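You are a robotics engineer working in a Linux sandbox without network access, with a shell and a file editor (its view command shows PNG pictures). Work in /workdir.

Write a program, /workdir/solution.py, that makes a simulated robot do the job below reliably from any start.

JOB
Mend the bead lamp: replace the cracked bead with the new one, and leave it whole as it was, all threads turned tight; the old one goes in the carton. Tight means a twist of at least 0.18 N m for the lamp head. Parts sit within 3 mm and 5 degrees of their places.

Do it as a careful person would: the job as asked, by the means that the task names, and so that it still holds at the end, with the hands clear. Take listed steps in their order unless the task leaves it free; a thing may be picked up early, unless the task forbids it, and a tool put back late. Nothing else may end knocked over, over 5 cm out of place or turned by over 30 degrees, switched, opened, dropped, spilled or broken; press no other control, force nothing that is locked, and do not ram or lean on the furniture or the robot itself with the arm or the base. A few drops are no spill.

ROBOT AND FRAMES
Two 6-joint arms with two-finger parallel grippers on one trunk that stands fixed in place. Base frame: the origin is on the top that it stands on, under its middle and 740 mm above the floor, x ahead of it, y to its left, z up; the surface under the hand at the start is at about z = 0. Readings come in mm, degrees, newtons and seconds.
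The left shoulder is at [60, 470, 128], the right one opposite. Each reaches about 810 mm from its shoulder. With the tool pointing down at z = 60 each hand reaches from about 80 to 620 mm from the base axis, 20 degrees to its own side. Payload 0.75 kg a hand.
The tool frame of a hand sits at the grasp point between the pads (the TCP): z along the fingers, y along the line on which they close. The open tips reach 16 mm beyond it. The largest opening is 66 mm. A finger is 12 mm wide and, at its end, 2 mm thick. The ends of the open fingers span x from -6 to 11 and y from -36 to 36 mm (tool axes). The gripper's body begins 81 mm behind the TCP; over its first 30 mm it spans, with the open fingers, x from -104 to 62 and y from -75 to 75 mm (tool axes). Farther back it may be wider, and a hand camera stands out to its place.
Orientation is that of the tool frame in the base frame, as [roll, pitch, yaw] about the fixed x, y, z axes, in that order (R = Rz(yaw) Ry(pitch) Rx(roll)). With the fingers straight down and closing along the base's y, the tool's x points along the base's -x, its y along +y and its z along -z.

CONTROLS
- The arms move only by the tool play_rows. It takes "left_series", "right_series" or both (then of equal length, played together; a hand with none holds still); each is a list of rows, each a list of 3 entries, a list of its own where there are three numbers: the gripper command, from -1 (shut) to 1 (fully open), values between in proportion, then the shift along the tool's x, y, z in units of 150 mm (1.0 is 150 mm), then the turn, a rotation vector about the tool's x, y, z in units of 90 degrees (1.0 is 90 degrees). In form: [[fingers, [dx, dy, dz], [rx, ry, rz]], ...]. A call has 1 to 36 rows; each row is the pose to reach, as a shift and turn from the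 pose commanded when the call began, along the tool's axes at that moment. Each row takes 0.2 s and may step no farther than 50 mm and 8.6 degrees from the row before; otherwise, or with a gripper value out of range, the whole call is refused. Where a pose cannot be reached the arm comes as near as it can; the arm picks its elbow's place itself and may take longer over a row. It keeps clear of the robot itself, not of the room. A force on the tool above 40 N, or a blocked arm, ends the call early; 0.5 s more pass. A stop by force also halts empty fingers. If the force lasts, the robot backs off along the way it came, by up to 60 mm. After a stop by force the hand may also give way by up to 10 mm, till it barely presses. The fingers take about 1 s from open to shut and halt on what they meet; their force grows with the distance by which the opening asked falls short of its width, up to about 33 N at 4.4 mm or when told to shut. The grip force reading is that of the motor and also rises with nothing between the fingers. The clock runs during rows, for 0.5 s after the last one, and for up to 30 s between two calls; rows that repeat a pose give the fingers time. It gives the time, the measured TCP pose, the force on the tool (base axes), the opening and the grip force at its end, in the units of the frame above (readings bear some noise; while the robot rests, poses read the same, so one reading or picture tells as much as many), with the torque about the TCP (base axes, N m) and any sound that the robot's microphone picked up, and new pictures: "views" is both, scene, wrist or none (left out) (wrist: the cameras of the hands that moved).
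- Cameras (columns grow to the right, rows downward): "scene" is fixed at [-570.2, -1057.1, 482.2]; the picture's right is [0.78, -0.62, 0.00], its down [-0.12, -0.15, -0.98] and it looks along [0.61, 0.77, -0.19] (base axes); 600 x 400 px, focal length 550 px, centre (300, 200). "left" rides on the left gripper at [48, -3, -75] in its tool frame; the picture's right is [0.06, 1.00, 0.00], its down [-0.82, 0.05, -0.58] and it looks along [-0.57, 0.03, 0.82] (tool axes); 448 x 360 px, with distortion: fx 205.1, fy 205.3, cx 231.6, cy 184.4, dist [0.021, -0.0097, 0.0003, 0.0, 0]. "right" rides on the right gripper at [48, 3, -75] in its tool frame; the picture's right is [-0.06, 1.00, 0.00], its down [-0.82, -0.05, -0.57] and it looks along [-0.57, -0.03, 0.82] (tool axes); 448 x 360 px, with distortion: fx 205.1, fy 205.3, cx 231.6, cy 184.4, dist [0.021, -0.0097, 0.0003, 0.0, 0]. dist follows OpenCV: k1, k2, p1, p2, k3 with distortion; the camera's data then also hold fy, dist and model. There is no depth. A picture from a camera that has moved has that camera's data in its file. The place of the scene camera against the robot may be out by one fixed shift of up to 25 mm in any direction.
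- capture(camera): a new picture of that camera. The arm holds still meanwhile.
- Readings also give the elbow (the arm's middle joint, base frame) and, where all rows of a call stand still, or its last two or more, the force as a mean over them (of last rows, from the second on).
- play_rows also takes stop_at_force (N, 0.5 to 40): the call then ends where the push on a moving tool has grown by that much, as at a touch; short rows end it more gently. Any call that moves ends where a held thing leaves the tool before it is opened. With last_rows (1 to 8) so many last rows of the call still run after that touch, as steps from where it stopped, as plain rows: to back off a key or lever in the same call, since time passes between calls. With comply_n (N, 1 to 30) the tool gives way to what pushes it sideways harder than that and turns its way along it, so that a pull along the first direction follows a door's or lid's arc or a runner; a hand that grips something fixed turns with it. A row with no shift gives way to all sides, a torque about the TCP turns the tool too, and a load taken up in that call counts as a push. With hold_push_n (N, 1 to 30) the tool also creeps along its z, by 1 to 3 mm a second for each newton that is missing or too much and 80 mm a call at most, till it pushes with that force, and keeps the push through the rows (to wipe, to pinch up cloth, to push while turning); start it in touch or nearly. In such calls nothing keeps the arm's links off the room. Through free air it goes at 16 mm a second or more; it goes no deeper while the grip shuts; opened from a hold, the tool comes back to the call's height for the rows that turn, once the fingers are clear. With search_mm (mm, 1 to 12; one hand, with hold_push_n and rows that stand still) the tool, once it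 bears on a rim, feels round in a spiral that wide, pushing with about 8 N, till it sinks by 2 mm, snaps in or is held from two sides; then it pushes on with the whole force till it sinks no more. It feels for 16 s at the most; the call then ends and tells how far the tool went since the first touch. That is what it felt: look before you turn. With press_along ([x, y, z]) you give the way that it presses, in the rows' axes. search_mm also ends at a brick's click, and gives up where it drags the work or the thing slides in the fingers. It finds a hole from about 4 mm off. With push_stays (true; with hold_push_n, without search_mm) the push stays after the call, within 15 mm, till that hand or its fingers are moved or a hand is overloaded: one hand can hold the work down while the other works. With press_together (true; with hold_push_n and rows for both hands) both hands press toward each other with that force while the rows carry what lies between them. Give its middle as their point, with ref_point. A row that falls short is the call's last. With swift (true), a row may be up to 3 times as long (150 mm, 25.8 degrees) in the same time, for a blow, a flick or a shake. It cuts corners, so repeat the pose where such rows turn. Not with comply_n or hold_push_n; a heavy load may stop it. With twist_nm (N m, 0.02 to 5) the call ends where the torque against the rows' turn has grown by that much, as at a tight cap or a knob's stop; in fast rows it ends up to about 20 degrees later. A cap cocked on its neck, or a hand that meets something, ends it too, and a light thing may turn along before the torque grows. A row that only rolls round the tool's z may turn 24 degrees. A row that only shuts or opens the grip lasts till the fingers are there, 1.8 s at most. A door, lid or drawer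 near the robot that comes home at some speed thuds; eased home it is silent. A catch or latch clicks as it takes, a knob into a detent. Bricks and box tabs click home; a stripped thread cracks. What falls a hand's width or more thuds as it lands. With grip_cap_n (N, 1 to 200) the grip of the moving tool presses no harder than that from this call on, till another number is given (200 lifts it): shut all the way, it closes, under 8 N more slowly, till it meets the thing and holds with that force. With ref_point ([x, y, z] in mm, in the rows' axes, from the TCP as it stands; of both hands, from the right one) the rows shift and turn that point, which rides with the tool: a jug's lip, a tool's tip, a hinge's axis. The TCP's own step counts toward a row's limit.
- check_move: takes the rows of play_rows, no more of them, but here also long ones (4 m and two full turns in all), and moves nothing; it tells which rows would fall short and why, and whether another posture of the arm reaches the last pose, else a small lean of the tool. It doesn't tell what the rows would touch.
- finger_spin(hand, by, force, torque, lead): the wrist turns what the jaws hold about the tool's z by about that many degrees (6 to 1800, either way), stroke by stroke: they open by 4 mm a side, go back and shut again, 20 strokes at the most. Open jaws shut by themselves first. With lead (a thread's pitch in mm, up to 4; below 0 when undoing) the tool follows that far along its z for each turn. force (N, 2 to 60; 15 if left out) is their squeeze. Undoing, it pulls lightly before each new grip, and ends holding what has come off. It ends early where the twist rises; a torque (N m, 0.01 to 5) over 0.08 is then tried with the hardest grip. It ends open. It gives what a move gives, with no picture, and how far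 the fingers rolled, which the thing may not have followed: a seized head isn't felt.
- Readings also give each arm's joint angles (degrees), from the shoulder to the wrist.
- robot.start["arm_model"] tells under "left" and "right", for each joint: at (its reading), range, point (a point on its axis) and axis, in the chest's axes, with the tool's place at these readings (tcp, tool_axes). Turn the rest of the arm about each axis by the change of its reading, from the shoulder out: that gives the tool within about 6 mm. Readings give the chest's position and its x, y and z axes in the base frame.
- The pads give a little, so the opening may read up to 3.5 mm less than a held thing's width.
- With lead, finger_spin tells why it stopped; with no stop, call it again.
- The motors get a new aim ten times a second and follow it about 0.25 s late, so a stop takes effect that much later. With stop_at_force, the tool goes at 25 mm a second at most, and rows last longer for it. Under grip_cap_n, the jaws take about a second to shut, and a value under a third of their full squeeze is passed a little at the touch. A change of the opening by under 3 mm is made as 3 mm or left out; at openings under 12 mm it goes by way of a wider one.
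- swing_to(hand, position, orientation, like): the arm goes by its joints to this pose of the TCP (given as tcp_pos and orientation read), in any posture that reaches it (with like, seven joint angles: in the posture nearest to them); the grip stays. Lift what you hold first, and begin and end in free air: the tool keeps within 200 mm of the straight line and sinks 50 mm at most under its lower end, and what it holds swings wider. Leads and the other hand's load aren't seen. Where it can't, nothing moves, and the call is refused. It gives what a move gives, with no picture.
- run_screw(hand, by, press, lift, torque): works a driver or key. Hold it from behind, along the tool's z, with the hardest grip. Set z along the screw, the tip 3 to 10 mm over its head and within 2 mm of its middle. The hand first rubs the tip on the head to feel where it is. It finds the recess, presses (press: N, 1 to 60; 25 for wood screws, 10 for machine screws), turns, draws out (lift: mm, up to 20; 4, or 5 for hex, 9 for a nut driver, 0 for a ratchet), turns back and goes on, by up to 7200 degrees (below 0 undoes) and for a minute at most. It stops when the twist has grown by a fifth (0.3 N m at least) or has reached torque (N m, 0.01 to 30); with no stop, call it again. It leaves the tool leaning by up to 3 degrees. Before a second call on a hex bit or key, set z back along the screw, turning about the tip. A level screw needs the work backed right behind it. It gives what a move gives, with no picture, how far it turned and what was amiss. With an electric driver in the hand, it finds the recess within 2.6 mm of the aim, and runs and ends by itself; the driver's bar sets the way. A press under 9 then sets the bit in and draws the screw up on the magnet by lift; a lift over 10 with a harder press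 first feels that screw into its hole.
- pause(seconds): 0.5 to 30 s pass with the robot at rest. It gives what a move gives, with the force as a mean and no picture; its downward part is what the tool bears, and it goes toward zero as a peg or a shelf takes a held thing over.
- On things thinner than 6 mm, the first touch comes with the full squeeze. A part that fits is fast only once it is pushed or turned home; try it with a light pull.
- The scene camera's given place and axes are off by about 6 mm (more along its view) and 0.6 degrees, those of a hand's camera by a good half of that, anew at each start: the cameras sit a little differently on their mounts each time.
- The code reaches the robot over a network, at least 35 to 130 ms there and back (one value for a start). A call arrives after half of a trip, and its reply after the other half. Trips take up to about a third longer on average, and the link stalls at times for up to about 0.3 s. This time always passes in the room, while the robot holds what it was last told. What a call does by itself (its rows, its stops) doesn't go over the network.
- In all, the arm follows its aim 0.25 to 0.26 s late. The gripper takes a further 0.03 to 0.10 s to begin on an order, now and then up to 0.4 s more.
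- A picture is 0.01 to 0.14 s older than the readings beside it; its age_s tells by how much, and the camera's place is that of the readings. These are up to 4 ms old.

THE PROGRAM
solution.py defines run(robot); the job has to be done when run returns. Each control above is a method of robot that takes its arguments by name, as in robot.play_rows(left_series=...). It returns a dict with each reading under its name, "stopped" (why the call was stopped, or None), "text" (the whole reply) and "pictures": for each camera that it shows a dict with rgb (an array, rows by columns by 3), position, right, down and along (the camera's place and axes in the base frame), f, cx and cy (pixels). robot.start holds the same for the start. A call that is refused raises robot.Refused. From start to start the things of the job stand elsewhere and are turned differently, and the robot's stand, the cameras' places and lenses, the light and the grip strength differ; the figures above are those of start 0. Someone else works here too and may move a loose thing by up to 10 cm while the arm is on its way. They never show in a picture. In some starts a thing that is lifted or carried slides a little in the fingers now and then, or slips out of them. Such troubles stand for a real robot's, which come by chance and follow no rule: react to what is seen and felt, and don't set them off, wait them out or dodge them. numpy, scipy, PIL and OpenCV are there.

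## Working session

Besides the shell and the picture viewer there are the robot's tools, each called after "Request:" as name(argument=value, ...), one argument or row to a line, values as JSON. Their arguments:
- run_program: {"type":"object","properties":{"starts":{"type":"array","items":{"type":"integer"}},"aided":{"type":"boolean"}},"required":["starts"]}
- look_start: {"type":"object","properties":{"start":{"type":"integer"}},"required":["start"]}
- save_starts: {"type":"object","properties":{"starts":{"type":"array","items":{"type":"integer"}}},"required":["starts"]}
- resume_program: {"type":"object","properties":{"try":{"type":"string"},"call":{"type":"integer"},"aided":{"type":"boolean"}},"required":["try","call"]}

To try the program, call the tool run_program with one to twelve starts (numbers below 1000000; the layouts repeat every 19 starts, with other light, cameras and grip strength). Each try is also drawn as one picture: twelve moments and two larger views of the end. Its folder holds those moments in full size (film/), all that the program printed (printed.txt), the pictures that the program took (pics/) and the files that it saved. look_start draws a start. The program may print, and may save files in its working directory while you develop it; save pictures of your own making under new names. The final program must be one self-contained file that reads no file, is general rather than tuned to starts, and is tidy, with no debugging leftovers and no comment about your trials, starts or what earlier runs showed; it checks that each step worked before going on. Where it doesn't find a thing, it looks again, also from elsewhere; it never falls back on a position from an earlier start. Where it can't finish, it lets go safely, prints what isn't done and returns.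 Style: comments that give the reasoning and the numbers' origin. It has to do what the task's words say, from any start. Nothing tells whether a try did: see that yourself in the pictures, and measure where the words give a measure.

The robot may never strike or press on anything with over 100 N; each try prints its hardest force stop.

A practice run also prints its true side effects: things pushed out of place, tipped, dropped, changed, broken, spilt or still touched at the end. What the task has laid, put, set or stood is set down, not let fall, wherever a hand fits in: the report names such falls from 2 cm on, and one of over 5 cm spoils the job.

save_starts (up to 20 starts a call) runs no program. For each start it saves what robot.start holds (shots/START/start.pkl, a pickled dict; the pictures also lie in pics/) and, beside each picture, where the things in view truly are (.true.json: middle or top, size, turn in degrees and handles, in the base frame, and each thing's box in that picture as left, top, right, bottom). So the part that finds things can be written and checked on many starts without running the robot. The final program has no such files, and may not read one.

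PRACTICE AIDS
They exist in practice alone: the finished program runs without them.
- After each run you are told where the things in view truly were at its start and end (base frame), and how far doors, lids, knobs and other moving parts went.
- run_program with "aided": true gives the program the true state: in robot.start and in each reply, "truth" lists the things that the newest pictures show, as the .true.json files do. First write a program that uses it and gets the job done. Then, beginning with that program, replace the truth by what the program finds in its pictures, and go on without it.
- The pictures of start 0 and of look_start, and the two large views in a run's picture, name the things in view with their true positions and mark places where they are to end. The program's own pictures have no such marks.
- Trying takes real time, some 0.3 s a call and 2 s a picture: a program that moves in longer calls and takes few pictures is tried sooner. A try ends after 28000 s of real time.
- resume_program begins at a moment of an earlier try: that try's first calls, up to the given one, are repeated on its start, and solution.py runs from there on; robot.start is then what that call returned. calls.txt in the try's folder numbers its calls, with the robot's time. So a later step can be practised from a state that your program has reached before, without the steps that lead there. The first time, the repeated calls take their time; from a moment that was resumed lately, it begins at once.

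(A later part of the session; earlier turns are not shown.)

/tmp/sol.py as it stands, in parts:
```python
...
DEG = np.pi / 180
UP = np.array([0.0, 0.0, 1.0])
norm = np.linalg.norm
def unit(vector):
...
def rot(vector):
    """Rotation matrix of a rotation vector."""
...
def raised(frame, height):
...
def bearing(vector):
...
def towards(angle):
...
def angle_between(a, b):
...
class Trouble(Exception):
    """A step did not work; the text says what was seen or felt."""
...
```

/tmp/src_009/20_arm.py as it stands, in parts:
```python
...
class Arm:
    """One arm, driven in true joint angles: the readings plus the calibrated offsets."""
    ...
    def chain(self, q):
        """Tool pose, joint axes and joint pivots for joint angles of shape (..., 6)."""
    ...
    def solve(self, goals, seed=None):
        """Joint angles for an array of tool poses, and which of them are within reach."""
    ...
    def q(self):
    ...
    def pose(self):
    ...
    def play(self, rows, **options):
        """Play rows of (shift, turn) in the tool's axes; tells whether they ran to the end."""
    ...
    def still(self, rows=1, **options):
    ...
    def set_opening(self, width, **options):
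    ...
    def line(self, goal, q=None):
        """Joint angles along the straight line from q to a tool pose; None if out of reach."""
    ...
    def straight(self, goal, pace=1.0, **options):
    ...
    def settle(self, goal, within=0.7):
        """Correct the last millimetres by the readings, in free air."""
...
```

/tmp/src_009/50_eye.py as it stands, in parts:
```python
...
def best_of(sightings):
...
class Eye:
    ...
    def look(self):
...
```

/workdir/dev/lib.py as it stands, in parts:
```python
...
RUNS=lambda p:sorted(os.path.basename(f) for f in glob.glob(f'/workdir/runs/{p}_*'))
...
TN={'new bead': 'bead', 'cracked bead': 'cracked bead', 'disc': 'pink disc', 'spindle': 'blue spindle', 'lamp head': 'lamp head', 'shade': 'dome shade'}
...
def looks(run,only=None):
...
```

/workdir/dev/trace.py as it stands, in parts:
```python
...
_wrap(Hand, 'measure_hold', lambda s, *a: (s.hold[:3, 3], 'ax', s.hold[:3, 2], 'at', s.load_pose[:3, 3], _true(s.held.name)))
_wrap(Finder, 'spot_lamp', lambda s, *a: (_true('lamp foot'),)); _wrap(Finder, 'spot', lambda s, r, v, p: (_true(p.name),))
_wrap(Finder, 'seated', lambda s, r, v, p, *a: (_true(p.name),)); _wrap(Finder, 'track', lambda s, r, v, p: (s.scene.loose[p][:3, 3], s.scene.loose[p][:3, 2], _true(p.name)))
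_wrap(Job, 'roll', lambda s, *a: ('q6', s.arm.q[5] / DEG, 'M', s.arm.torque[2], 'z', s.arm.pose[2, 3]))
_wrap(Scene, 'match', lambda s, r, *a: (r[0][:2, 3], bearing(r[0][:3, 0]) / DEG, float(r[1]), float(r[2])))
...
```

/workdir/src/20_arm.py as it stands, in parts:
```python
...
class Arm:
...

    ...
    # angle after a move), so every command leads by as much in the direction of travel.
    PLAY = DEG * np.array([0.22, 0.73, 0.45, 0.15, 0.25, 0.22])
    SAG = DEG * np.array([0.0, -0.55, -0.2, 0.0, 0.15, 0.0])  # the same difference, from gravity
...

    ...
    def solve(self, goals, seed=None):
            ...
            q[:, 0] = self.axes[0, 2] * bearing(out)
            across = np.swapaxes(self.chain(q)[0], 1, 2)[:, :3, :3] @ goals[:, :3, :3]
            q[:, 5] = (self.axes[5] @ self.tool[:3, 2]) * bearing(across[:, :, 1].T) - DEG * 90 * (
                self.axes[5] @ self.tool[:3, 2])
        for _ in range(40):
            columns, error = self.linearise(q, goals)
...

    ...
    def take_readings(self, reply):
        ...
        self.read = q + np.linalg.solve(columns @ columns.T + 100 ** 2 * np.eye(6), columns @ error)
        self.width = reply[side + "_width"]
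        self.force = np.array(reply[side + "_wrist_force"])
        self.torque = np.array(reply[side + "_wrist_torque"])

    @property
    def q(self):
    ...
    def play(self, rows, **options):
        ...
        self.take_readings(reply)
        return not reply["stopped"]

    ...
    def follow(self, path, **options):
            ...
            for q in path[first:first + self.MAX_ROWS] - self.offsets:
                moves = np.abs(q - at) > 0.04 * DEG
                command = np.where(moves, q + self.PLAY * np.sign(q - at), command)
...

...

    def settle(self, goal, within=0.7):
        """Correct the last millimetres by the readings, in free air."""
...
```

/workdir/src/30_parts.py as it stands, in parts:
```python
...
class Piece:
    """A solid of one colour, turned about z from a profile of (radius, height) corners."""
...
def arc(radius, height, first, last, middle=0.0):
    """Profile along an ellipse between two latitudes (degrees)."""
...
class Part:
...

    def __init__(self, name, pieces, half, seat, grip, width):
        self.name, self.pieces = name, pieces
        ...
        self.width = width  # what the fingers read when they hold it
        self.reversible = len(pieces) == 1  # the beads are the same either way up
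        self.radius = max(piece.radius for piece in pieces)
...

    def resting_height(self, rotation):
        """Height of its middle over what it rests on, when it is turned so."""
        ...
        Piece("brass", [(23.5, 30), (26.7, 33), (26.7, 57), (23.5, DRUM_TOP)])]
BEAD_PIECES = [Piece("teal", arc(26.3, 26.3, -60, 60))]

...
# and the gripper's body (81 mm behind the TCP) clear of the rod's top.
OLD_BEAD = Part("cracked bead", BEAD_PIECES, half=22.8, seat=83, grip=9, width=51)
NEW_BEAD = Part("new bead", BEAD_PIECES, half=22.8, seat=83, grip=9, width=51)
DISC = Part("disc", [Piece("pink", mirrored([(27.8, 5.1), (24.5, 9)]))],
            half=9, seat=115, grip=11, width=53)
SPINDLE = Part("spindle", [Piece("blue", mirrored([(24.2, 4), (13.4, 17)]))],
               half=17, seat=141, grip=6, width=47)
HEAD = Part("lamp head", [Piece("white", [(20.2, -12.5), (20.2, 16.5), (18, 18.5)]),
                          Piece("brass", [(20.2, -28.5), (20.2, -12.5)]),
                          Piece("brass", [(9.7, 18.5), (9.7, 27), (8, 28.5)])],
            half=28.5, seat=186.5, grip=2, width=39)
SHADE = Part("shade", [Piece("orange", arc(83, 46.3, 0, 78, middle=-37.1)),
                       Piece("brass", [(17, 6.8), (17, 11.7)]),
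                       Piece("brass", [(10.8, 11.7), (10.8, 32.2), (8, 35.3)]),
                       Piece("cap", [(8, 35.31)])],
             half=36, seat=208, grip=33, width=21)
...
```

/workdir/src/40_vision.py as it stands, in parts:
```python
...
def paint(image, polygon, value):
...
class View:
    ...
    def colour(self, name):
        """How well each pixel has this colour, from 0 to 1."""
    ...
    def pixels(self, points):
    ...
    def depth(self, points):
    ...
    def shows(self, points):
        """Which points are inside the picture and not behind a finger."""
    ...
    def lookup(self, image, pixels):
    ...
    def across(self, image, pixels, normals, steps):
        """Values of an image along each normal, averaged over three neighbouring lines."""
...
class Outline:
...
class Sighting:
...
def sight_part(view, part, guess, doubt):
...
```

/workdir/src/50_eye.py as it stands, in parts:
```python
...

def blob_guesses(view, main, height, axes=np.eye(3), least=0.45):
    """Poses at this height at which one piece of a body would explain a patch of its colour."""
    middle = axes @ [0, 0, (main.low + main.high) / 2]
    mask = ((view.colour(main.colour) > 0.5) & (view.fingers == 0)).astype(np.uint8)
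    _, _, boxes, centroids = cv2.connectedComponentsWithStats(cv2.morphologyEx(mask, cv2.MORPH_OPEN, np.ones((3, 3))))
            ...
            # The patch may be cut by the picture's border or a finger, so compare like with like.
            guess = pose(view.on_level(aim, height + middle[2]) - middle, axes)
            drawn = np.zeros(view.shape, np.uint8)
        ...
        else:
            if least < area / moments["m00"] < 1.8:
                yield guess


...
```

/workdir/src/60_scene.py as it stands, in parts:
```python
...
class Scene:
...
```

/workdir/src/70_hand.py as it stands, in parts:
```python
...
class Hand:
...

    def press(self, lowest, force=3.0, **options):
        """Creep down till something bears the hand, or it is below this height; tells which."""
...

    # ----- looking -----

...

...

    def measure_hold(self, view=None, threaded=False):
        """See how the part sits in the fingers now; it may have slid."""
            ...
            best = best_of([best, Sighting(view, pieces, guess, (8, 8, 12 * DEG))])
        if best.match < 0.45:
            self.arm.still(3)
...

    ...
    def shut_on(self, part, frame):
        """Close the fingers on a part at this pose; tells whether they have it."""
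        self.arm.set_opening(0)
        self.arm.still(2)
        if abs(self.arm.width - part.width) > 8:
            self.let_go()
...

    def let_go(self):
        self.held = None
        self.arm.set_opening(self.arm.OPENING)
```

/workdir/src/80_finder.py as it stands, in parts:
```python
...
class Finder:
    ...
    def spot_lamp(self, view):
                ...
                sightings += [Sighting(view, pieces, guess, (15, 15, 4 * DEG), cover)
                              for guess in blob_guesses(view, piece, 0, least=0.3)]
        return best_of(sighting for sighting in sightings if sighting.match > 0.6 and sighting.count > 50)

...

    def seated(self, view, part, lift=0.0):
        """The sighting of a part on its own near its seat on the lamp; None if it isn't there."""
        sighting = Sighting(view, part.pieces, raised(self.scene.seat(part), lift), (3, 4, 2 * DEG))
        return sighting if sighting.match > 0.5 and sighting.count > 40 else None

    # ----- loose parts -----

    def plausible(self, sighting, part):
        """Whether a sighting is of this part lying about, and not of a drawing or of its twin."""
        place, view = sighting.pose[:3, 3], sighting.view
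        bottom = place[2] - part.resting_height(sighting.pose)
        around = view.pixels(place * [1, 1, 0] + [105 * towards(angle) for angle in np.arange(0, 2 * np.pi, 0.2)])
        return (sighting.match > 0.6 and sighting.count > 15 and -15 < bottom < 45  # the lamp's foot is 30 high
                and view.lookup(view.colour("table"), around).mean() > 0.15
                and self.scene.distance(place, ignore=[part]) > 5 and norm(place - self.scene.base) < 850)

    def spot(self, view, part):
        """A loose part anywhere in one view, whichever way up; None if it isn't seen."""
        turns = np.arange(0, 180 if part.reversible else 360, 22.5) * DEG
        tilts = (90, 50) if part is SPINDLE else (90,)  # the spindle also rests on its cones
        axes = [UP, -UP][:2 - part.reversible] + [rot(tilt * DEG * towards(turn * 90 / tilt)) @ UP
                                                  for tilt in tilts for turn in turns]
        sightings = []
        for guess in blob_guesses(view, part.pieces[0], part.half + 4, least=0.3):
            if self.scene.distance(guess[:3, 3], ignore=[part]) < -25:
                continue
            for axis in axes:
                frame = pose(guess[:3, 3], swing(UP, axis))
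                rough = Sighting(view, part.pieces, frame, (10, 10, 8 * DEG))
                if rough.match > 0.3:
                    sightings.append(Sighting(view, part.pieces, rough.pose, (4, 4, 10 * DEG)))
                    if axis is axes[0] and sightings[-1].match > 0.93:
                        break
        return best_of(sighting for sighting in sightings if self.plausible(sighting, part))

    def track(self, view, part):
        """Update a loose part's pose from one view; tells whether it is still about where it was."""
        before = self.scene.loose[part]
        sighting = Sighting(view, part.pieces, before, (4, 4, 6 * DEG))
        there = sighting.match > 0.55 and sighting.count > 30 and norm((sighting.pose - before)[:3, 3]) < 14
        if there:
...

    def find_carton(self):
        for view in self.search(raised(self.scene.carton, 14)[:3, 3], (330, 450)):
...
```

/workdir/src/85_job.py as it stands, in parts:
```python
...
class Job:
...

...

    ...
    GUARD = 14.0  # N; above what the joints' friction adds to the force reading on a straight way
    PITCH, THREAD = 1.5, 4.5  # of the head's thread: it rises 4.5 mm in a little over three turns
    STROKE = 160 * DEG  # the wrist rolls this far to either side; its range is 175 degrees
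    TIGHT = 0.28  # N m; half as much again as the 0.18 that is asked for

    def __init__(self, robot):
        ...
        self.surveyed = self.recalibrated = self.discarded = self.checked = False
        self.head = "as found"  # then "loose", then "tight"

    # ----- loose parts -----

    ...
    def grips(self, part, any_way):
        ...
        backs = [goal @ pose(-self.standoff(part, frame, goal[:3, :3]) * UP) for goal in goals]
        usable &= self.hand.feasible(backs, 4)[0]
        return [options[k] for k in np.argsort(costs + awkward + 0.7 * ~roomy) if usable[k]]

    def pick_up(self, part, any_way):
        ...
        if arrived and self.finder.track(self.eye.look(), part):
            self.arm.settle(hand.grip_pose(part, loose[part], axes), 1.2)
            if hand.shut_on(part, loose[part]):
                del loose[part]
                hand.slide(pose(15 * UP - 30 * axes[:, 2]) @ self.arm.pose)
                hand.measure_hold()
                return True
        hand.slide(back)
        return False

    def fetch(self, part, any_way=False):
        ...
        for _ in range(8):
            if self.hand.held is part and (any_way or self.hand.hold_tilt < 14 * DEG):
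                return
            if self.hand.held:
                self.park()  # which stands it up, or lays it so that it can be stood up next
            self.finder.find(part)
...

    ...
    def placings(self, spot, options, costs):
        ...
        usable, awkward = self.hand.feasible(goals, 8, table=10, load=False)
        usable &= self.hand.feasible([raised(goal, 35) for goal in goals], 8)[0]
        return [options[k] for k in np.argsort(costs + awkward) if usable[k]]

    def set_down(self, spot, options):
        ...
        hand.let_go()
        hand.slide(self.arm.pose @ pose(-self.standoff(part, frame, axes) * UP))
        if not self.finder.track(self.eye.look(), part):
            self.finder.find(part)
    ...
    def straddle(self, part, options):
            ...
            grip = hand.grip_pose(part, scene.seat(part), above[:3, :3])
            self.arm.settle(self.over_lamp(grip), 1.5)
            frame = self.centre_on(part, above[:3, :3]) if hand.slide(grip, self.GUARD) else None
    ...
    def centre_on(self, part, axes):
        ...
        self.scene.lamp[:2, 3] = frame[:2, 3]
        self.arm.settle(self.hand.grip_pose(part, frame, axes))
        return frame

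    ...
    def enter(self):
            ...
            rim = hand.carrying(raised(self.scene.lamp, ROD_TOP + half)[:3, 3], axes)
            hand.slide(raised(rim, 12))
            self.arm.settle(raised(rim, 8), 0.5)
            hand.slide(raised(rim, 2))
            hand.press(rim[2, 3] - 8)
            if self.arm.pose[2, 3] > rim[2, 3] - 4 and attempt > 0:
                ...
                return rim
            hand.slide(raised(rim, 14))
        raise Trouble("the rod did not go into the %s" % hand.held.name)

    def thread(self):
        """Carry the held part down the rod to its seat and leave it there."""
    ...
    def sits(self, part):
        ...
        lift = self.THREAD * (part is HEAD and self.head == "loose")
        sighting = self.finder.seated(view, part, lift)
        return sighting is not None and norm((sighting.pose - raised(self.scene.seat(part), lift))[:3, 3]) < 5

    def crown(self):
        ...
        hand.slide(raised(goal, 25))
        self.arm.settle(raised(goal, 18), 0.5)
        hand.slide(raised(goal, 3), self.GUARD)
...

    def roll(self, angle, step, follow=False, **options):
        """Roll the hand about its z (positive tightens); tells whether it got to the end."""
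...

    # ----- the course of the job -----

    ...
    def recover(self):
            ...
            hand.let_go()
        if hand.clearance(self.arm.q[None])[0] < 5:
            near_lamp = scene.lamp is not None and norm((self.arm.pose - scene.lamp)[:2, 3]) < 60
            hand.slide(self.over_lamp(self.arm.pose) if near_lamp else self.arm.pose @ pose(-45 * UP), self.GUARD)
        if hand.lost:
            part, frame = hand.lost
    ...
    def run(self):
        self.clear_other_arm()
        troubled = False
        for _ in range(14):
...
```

```bash
cd /workdir; python3 - <<'E'
def sub(f,*pairs):
    s=open('src/'+f).read()
    for a,b in pairs:
        assert s.count(a)>=1,(f,a)
        s=s.replace(a,b)
    open('src/'+f,'w').write(s)
def cut(f,a,b,new):
    s=open('src/'+f).read(); i=s.index(a); j=s.index(b,i) if b else len(s); open('src/'+f,'w').write(s[:i]+new+s[j:])
sub('30_parts.py',("arc(26.3, 26.3, -60, 60)","arc(26.65, 26.65, -59.7, 59.7)"),("half=22.8","half=23"),("[(24.2, 4), (13.4, 17)]","[(25, 4), (13.8, 17)]"),
 ("[(27.8, 5.1), (24.5, 9)]","[(28, 5.1), (24.7, 9)]"),("[(20.2, -12.5), (20.2, 16.5), (18, 18.5)]","[(20, -12.5), (20, 16.5), (17.8, 18.5)]"),("[(20.2, -28.5), (20.2, -12.5)]","[(20, -28.5), (20, -12.5)]"),
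 ("def __init__(self, name, pieces, half, seat, grip, width):","def __init__(self, name, pieces, half, seat, grip, width, tilts=()):"),
 ("        self.reversible","        self.tilts = tilts  # at which it may rest when it has fallen over, in degrees\n        self.reversible"),
 ("grip=11, width=53)","grip=11, width=53, tilts=(90,))"),("grip=6, width=47)","grip=6, width=47, tilts=(50, 90))"),("grip=2, width=39)","grip=2, width=39, tilts=(90,))"))
sub('20_arm.py',("[0.22, 0.73, 0.45, 0.15, 0.25, 0.22]","[0.15, 0.88, 0.42, 0.15, 0.22, 0.2]"),
 ('''            across = np.swapaxes(self.chain(q)[0], 1, 2)[:, :3, :3] @ goals[:, :3, :3]
            q[:, 5] = (self.axes[5] @ self.tool[:3, 2]) * bearing(across[:, :, 1].T) - DEG * 90 * (
                self.axes[5] @ self.tool[:3, 2])
''','''            rest = np.swapaxes(self.chain(q)[0][:, :3, :3], 1, 2) @ goals[:, :3, :3]
            q[:, 5] = (self.axes[5] @ self.tool[:3, 2]) * np.arctan2(-rest[:, 0, 1], rest[:, 1, 1])
'''),
 ('''        self.width = reply[side + "_width"]
        self.force = np.array(reply[side + "_wrist_force"])
        self.torque = np.array(reply[side + "_wrist_torque"])
''','''        self.width = reply[side + "_width"]
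        self.force = np.array(reply[side + "_wrist_force"])
        self.torque = np.array(reply[side + "_wrist_torque"])
        self.stopped = reply.get("stopped") or ""
'''),("return not reply[\"stopped\"]","return not self.stopped"),("np.abs(q - at) > 0.04 * DEG","np.abs(q - at) > 0.06 * DEG"))
cut('20_arm.py','    def settle',None,'''    def settle(self, goal, within=1.0):
        """Correct the last millimetres by the readings, in free air.

        Joints that stick and slip leave about 1 mm. Height matters less: it is found by touch.
        """
        for _ in range(3):
            error = self.pose[:3, 3] - goal[:3, 3]
            tilt = angle_between(self.pose[:3, 2], goal[:3, 2])
            if (norm(error[:2]) < within and abs(error[2]) < 3 and tilt < DEG) or not self.straight(goal):
                break
''')
sub('50_eye.py',('''    mask = ((view.colour(main.colour) > 0.5) & (view.fingers == 0)).astype(np.uint8)''','''    mask = ((view.colour(main.colour) - view.colour("table") > 0.5) & (view.fingers == 0)).astype(np.uint8)'''),
 ("def blob_guesses(view, main, height, axes=np.eye(3), least=0.45):\n    \"\"\"Poses at this height at which one piece of a body would explain a patch of its colour.\"\"\"\n    middle = axes @ [0, 0, (main.low + main.high) / 2]","def blob_guesses(view, main, height):\n    \"\"\"Upright poses at this height at which one piece of a body would explain a patch of its colour.\"\"\"\n    middle = (main.low + main.high) / 2 * UP"),
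 ("height + middle[2]) - middle, axes)","height + middle[2]) - middle)"),("if least < area","if 0.3 < area"))
sub('80_finder.py',("blob_guesses(view, piece, 0, least=0.3)","blob_guesses(view, piece, 0)"))
cut('70_hand.py','    def press(','    # ----- looking','''    def withdraw(self, distance):
        """Back out along the fingers, or upwards where the arm cannot go that way."""
        tool = self.arm.pose
        inward = unit((self.scene.base - tool[:3, 3]) * [1, 1, 0])
        for way in (-tool[:3, 2], UP, UP + inward):
            goal = pose(distance * unit(way)) @ tool
            if self.arm.line(goal) is not None:
                self.slide(goal)
                return

    def press(self, lowest, force=3.0, **options):
        """Creep down till something bears the hand, or it is below this height; tells which."""
        for _ in range(5):
            before = self.arm.pose
            self.arm.still(5, hold_push_n=force, press_along=(-before[2, :3]).tolist(), **options)
            self.check_hold()
            if self.arm.pose[2, 3] < lowest:
                return False
            if before[2, 3] - self.arm.pose[2, 3] < 0.7:
                break
        return True

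''')
cut('70_hand.py','    def measure_hold','        if best.match < 0.45','''    def measure_hold(self):
        """See how the part sits in the fingers now, as it may have slid; gives the view."""
        view = self.eye.look()
        best = sight_part(view, self.held, view.tool @ self.hold, (3, 3, 4 * DEG))
        for tilt in (0, 20, -20, 45, -45) if best.match < 0.7 else ():
            guess = view.tool @ pose(self.hold[:3, 3], rot([0, tilt * DEG, 0]) @ self.hold[:3, :3])
            best = best_of([best, sight_part(view, self.held, guess, (8, 8, 12 * DEG))])
''')
sub('70_hand.py',("if best.match < 0.45","if best.match < 0.4"),("        self.arm.set_opening(0)\n        self.arm.still(2)\n","        self.arm.set_opening(0)\n"),
 ("    def let_go(self):\n        self.held = None\n        self.arm.set_opening(self.arm.OPENING)","    def let_go(self, opening=Arm.OPENING):\n        self.held = None\n        self.arm.set_opening(opening)"))
cut('80_finder.py','    def seated','    def find_carton','''    def seated(self, view, part, lift=0.0):
        """The sighting of a part on its own near its seat on the lamp; None if it isn't there."""
        for doubt in (3, 8):
            sighting = Sighting(view, part.pieces, raised(self.scene.seat(part), lift), (doubt, 4, 2 * DEG))
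            if sighting.match > 0.5 and sighting.count > 40:
                return sighting
        return None

    # ----- loose parts -----

    def plausible(self, sighting, part, known):
        """Whether a sighting is of this part lying about, and not of a drawing or of its twin."""
        place, view = sighting.pose[:3, 3], sighting.view
        bottom = place[2] - part.resting_height(sighting.pose)
        around = view.pixels(place * [1, 1, 0] + [105 * towards(angle) for angle in np.arange(0, 2 * np.pi, 0.2)])
        strayed = known is not None and norm(place - known[:3, 3]) > 40
        if part.pieces is BEAD_PIECES and strayed and view.depth(place) < 200 and cracked(sighting) != (part is OLD_BEAD):
            return False
        return (sighting.match > 0.55 and sighting.count > 15 and -15 < bottom < 45  # the lamp's foot is 30 high
                and view.lookup(view.colour("table"), around).mean() > 0.15
                and self.scene.distance(place, ignore=[part]) > 5 and norm(place - self.scene.base) < 850)

    def spot(self, view, part, known=None):
        """A loose part in one view: as it was last, else upright anywhere, else fallen over. None if unseen."""
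        cues = [piece for piece in part.pieces if piece.radius > part.radius / 3]
        upright = [guess for piece in cues for guess in blob_guesses(view, piece, part.half + 4)
                   if self.scene.distance(guess[:3, 3], ignore=[part]) > -25]
        fallen = [pose(guess[:3, 3], rot(tilt * DEG * towards(turn * DEG))) for guess in upright for tilt in part.tilts
                  for turn in range(0, 180 if part.reversible and tilt == 90 else 360, 30)]
        best = None
        for guesses in ([known] if known is not None else [], upright, fallen):
            rough = [Sighting(view, part.pieces, guess, (10, 10, 8 * DEG)) for guess in guesses]
            fine = [sight_part(view, part, sighting.pose, (4, 4, 10 * DEG))
                    for sighting in sorted(rough, key=lambda sighting: -sighting.match)[:6] if sighting.match > 0.25]
            best = best_of([sighting for sighting in fine if self.plausible(sighting, part, known)] + [best] * bool(best))
            if best and best.match > 0.85:
                break
        return best

    def track(self, view, part):
        """Update a loose part's pose from one view; tells whether it is still about where it was."""
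        before = self.scene.loose[part]
        sighting = sight_part(view, part, before, (4, 4, 6 * DEG))
        there = sighting.match > 0.5 and sighting.count > 30 and norm((sighting.pose - before)[:3, 3]) < 14
        if there:
            self.scene.loose[part] = sighting.pose
        return there

    def find(self, part):
        """Find a loose part, and take its pose from close by."""
        close = 130 + 1.3 * part.radius
        known = self.scene.loose.pop(part, None)
        for view in self.search(None if known is None else known[:3, 3], (close, 340)):
            sighting = self.spot(view, part, known)
            if sighting and not (view.depth(sighting.pose[:3, 3]) < 1.35 * close and sighting.match > 0.7):
                sighting = self.spot(self.hand.look_at(sighting.pose[:3, 3], close), part, known)
            if sighting:
                self.scene.loose[part] = sighting.pose
                return
        raise Trouble("the %s was not found" % part.name)

''')
open('src/40_vision.py','a').write('''

def cracked(sighting):
    """Whether a bead seen from close by shows the cream lines of a crack; they cover 2 to 4 percent of it."""
    view = sighting.view
    face = np.zeros(view.shape, np.uint8)
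    paint(face, Outline(view, Piece(None, arc(22, 22, -80, 80)), sighting.pose).polygon, 1)
    return np.sum(view.colour("cream") * face) > 0.007 * face.sum()
''')
sub('40_vision.py',('    "stone"','    "cream": (67, 42, 0.05, 0.45, 0.45, 2.0),\n    "stone"'))
sub('85_job.py',("                hand.slide(pose(15 * UP - 30 * axes[:, 2]) @ self.arm.pose)\n","                hand.slide(raised(self.arm.pose, 12))\n                hand.withdraw(30)\n") if 0 else ("                hand.slide(pose(15 * UP - 30 * axes[:, 2]) @ self.arm.pose)\n","                hand.slide(raised(self.arm.pose, 40))\n"),
 ("        usable &= self.hand.feasible(backs, 4)[0]\n","        usable &= self.hand.feasible(backs, 4)[0] & self.arm.solve([raised(goal, 45) for goal in goals])[1]\n"),
 ("        hand.slide(back)\n        return False","        hand.withdraw(norm((back - self.arm.pose)[:3, 3]))\n        return False"),
 ("self.hand.hold_tilt < 14 * DEG","self.hand.hold_tilt < 9 * DEG"),
 ("        usable &= self.hand.feasible([raised(goal, 35) for goal in goals], 8)[0]\n","        usable &= self.hand.feasible([raised(goal, 35) for goal in goals], 8)[0]\n        usable &= self.arm.solve(goals @ pose(-55 * UP))[1]\n"),
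 ("        hand.slide(self.arm.pose @ pose(-self.standoff(part, frame, axes) * UP))\n","        hand.withdraw(self.standoff(part, frame, axes))\n"),
 ("self.arm.settle(hand.grip_pose(part, loose[part], axes), 1.2)","self.arm.settle(hand.grip_pose(part, loose[part], axes), 1.8)"),
 ("self.arm.settle(self.over_lamp(grip), 1.5)","self.arm.settle(self.over_lamp(grip), 2.5)"),
 ("        self.arm.settle(self.hand.grip_pose(part, frame, axes))\n","        self.arm.settle(self.hand.grip_pose(part, frame, axes), 1.3)\n"),
 ("            hand.slide(raised(rim, 12))\n            self.arm.settle(raised(rim, 8), 0.5)\n            hand.slide(raised(rim, 2))\n            hand.press(rim[2, 3] - 8)","            hand.slide(raised(rim, 14))\n            hand.slide(raised(rim, 7))\n            self.arm.settle(raised(rim, 7), 0.8)\n            hand.press(rim[2, 3] - 10)"),
 ("        sighting = self.finder.seated(view, part, lift)\n        return sighting is not None and norm((sighting.pose - raised(self.scene.seat(part), lift))[:3, 3]) < 5","        sighting = self.finder.seated(view, part, lift)\n        return sighting is not None and norm((sighting.pose - raised(self.scene.seat(part), lift))[:3, 3] / [5, 5, 8]) < 1"),
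 ("self.arm.settle(raised(goal, 18), 0.5)","self.arm.settle(raised(goal, 18), 0.8)"),
 ("    TIGHT = 0.28","    PUSH = 10.0  # N on the head while it is turned, so that the foot neither rocks nor turns along\n    TIGHT = 0.28"),
 ('        self.head = "as found"  # then "loose", then "tight"\n','        self.head = "as found"  # then "loose", then "tight"\n        self.turned = 0.0  # how far the head has been screwed on\n'))
cut('85_job.py','    def roll(','    # ----- the course of the job','''    def roll(self, angle, step, **options):
        """Roll the hand about its z (positive tightens), by rows of this step; gives how far it got."""
        count, before = int(np.ceil(abs(angle) / step)), self.arm.q[5]
        self.arm.play([(np.zeros(3), angle * (k + 1) / count * UP) for k in range(count)], **options)
        self.hand.check_hold()
        return before - self.arm.q[5]

    def turn_head(self, angle, step, **options):
        """Turn the held head while pushing on it, which also follows the thread; tells whether it resisted."""
        self.turned += self.roll(angle, step, hold_push_n=self.PUSH, **options)
        self.scene.lamp[:2, 3] = self.hand.load_pose[:2, 3]
        return "torque" in self.arm.stopped

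    def grip_head(self, roll, first):
        """Grip the head, centred, with the wrist at one end of its stroke."""
        if first:
            frame = self.straddle(HEAD, lambda: self.lamp_axes([roll / DEG]))
        else:
            self.hand.let_go(56)
            self.roll(self.arm.q[5] - roll, 22 * DEG)
            frame = self.centre_on(HEAD, self.lamp_axes([roll / DEG])[0])
        if frame is None or not self.hand.shut_on(HEAD, frame):
            raise Trouble("the fingers did not get hold of the lamp head")

    def unscrew(self):
        """Turn the head off its thread; ends holding it just over the thread."""
        hand, self.turned = self.hand, 0.0
        for stroke in range(8):
            self.grip_head(-self.STROKE, stroke == 0)
            self.turn_head(-2 * self.STROKE, 16 * DEG)
            if self.turned > -self.TURNS - 60 * DEG:
                continue
            # By the count it is off. A light pull tells: the head has to rise and the lamp to stay.
            start = self.arm.pose
            self.scene.stack.pop()
            hand.slide(raised(start, 20), 9)
            lamp = self.finder.spot_lamp(self.eye.look())
            rise = self.arm.pose[2, 3] - start[2, 3]
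            if rise > 9 and lamp and lamp.pose[2, 3] - self.scene.lamp[2, 3] < rise / 2:
                self.head, self.turned = "loose", 0.0
                return
            self.scene.stack.append(HEAD)
            hand.press(start[2, 3] - 10)
        raise Trouble("the lamp head did not come off its thread")

    def tighten(self):
        """Run the head down its thread till it is snug, then slowly turn it tight."""
        snug = False
        for stroke in range(10):
            self.grip_head(self.STROKE, stroke == 0)
            if not snug:
                # A stop takes effect 0.25 s late, in which time the twist about doubles.
                snug = self.turn_head(2 * self.STROKE, 10 * DEG, twist_nm=0.1)
            elif self.turn_head(72 * DEG, 2 * DEG, twist_nm=self.TIGHT):
                break
            else:
                snug = False
        else:
            raise Trouble("the lamp head did not come tight")
        if self.turned < self.TURNS - 360 * DEG:
            self.head = "stuck"
            raise Trouble("the lamp head binds before it is down")
        self.head = "tight"
        self.hand.let_go()
        self.hand.slide(self.over_lamp(self.arm.pose))

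''')
sub('85_job.py',("    PITCH, THREAD = 1.5, 4.5  # of the head's thread: it rises 4.5 mm in a little over three turns","    THREAD, TURNS = 4.5, 1120 * DEG  # the head rises 4.5 mm on its thread, in a little over three turns"))
cut('85_job.py','        if hand.clearance(self.arm.q[None])[0] < 5','        if hand.lost:','''        if scene.lamp is not None and norm((self.arm.pose - scene.lamp)[:2, 3]) < 30:
            above = self.over_lamp(self.arm.pose)
            if above[2, 3] > self.arm.pose[2, 3]:
                any(hand.slide(above, self.GUARD) for _ in range(3))
        elif hand.clearance(self.arm.q[None])[0] < 25:
            hand.withdraw(50)
''')
cut('85_job.py','        troubled = False','        try:\n            if self.hand.held:','''        troubles = []
        # Give up when there is no end of trouble, or the same keeps coming back.
        while len(troubles) < 15 and (not troubles or troubles.count(troubles[-1]) < 4):
            try:
                if troubles:
                    self.recover()
                while self.step():
                    pass
                break
            except (Trouble, self.robot.Refused) as trouble:
                print("Trouble:", trouble)
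                troubles.append(str(trouble))
''')
E
sed -i "s/_wrap(Job, 'roll', lambda s, \*a: ('q6', s.arm.q\[5\] \/ DEG, 'M', s.arm.torque\[2\], 'z', s.arm.pose\[2, 3\]))/_wrap(Job, 'turn_head', lambda s, *a: ('turned', s.turned \/ DEG, 'M', s.arm.torque[2], 'at', s.arm.pose[:3, 3], 'F', s.arm.force, _true('lamp foot'), (ROBOT.thing('lamp foot') or {}).get('yaw'), _true('lamp head')))/; s/_wrap(Finder, 'spot', lambda s, r, v, p: /_wrap(Finder, 'spot', lambda s, r, v, p, *a: /" dev/trace.py
cat > /tmp/f1.py <<'E'
exec(open('/workdir/dev/lib.py').read())
import time
for run in RUNS('009'):
    res={}
    for n,job,v,T in looks(run):
        if job.hand.held or len(job.eye.records)<8 or n%3: continue
        for part in (NEW_BEAD,OLD_BEAD,DISC,SPINDLE,HEAD,SHADE):
            t=T.get(TN[part.name])
            if part in job.scene.stack: continue
            keep=job.scene.loose.pop(part,None); t0=time.time(); S=job.finder.spot(v,part); dt=time.time()-t0
            if keep is not None: job.scene.loose[part]=keep
            c=None if t is None else np.array(t['centre'],float)
            vis=c is not None and v.shows(c+np.array([[0,0,0],[15,0,0],[-15,0,0],[0,15,0],[0,-15,0]])).all()
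            if S is None and not vis: continue
            if S is None: k='miss'; print('  miss',run,n,part.name,int(v.depth(c)),v.pixels(c).astype(int))
            elif c is None or norm(S.pose[:3,3]-c)>30: k='false'; print('  FALSE',run,n,part.name,S.pose[:3,3],round(S.match,2),S.count,c)
            else:
                tilt=np.degrees(np.arccos(abs(S.pose[2,2]))); k='ok' if abs(tilt-min(t['tilt'],180-t['tilt']))<20 else 'tilt'
                if k=='tilt': print('  tilt',run,n,part.name,int(v.depth(c)),int(tilt),t['tilt'],round(S.match,2))
            res.setdefault(part.name,[]).append((k,dt))
    for p,r in res.items(): print(run,p,{k:sum(x==k for x,_ in r) for k in ('ok','tilt','miss','false')},'max %.1fs'%max(d for _,d in r))
E
python3 /tmp/f1.py
```

```text
  FALSE 009_start0 162 lamp head [378.51 389.06  33.19] 1.0 16 None
  FALSE 009_start0 213 cracked bead [218.89 413.39  29.81] 1.0 78 [254. -38.  27.]
  FALSE 009_start0 234 cracked bead [361.7  701.06  25.4 ] 0.94 70 [254. -38.  27.]
  FALSE 009_start0 315 cracked bead [357.99 717.57  24.94] 0.97 67 [254. -38.  27.]
  FALSE 009_start0 321 lamp head [385.91 615.37  37.03] 0.64 47 None
009_start0 lamp head {'ok': 1, 'tilt': 0, 'miss': 0, 'false': 2} max 0.5s
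009_start0 spindle {'ok': 2, 'tilt': 0, 'miss': 0, 'false': 0} max 0.0s
009_start0 new bead {'ok': 8, 'tilt': 0, 'miss': 0, 'false': 0} max 0.1s
009_start0 cracked bead {'ok': 0, 'tilt': 0, 'miss': 0, 'false': 3} max 0.1s
009_start0 disc {'ok': 2, 'tilt': 0, 'miss': 0, 'false': 0} max 0.0s
  miss 009_start2 72 shade 337 [227 239]
  miss 009_start2 81 shade 338 [226 238]
  miss 009_start2 90 shade 337 [226 236]
  miss 009_start2 99 shade 341 [225 235]
  FALSE 009_start2 201 new bead [ 183.76 -175.3    27.51] 0.61 74 [277. 238.  26.]
  FALSE 009_start2 228 cracked bead [ 93.37 685.49  25.26] 0.99 76 [ 192. -172.   27.]
009_start2 shade {'ok': 1, 'tilt': 0, 'miss': 4, 'false': 0} max 0.1s
009_start2 new bead {'ok': 4, 'tilt': 0, 'miss': 0, 'false': 1} max 0.1s
009_start2 cracked bead {'ok': 2, 'tilt': 0, 'miss': 0, 'false': 1} max 0.1s
009_start2 lamp head {'ok': 2, 'tilt': 0, 'miss': 0, 'false': 0} max 0.2s
009_start2 disc {'ok': 2, 'tilt': 0, 'miss': 0, 'false': 0} max 0.0s
009_start2 spindle {'ok': 2, 'tilt': 0, 'miss': 0, 'false': 0} max 0.0s
  FALSE 009_start6 222 lamp head [336.05 164.33  35.72] 0.71 51 None
  FALSE 009_start6 240 new bead [ 233.56 -147.93   25.28] 0.74 72 [222. 487.  26.]
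  FALSE 009_start6 246 cracked bead [226.34 479.71  25.36] 0.96 74 [ 250. -135.   27.]
  FALSE 009_start6 264 cracked bead [274.57 432.36  22.63] 0.99 75 [ 250. -135.   27.]
009_start6 lamp head {'ok': 3, 'tilt': 0, 'miss': 0, 'false': 1} max 1.9s
009_start6 new bead {'ok': 2, 'tilt': 0, 'miss': 0, 'false': 1} max 0.1s
009_start6 cracked bead {'ok': 2, 'tilt': 0, 'miss': 0, 'false': 2} max 0.1s
009_start6 disc {'ok': 2, 'tilt': 0, 'miss': 0, 'false': 0} max 0.0s
009_start6 shade {'ok': 4, 'tilt': 0, 'miss': 0, 'false': 0} max 0.1s
009_start6 spindle {'ok': 1, 'tilt': 0, 'miss': 0, 'false': 0} max 0.1s
```

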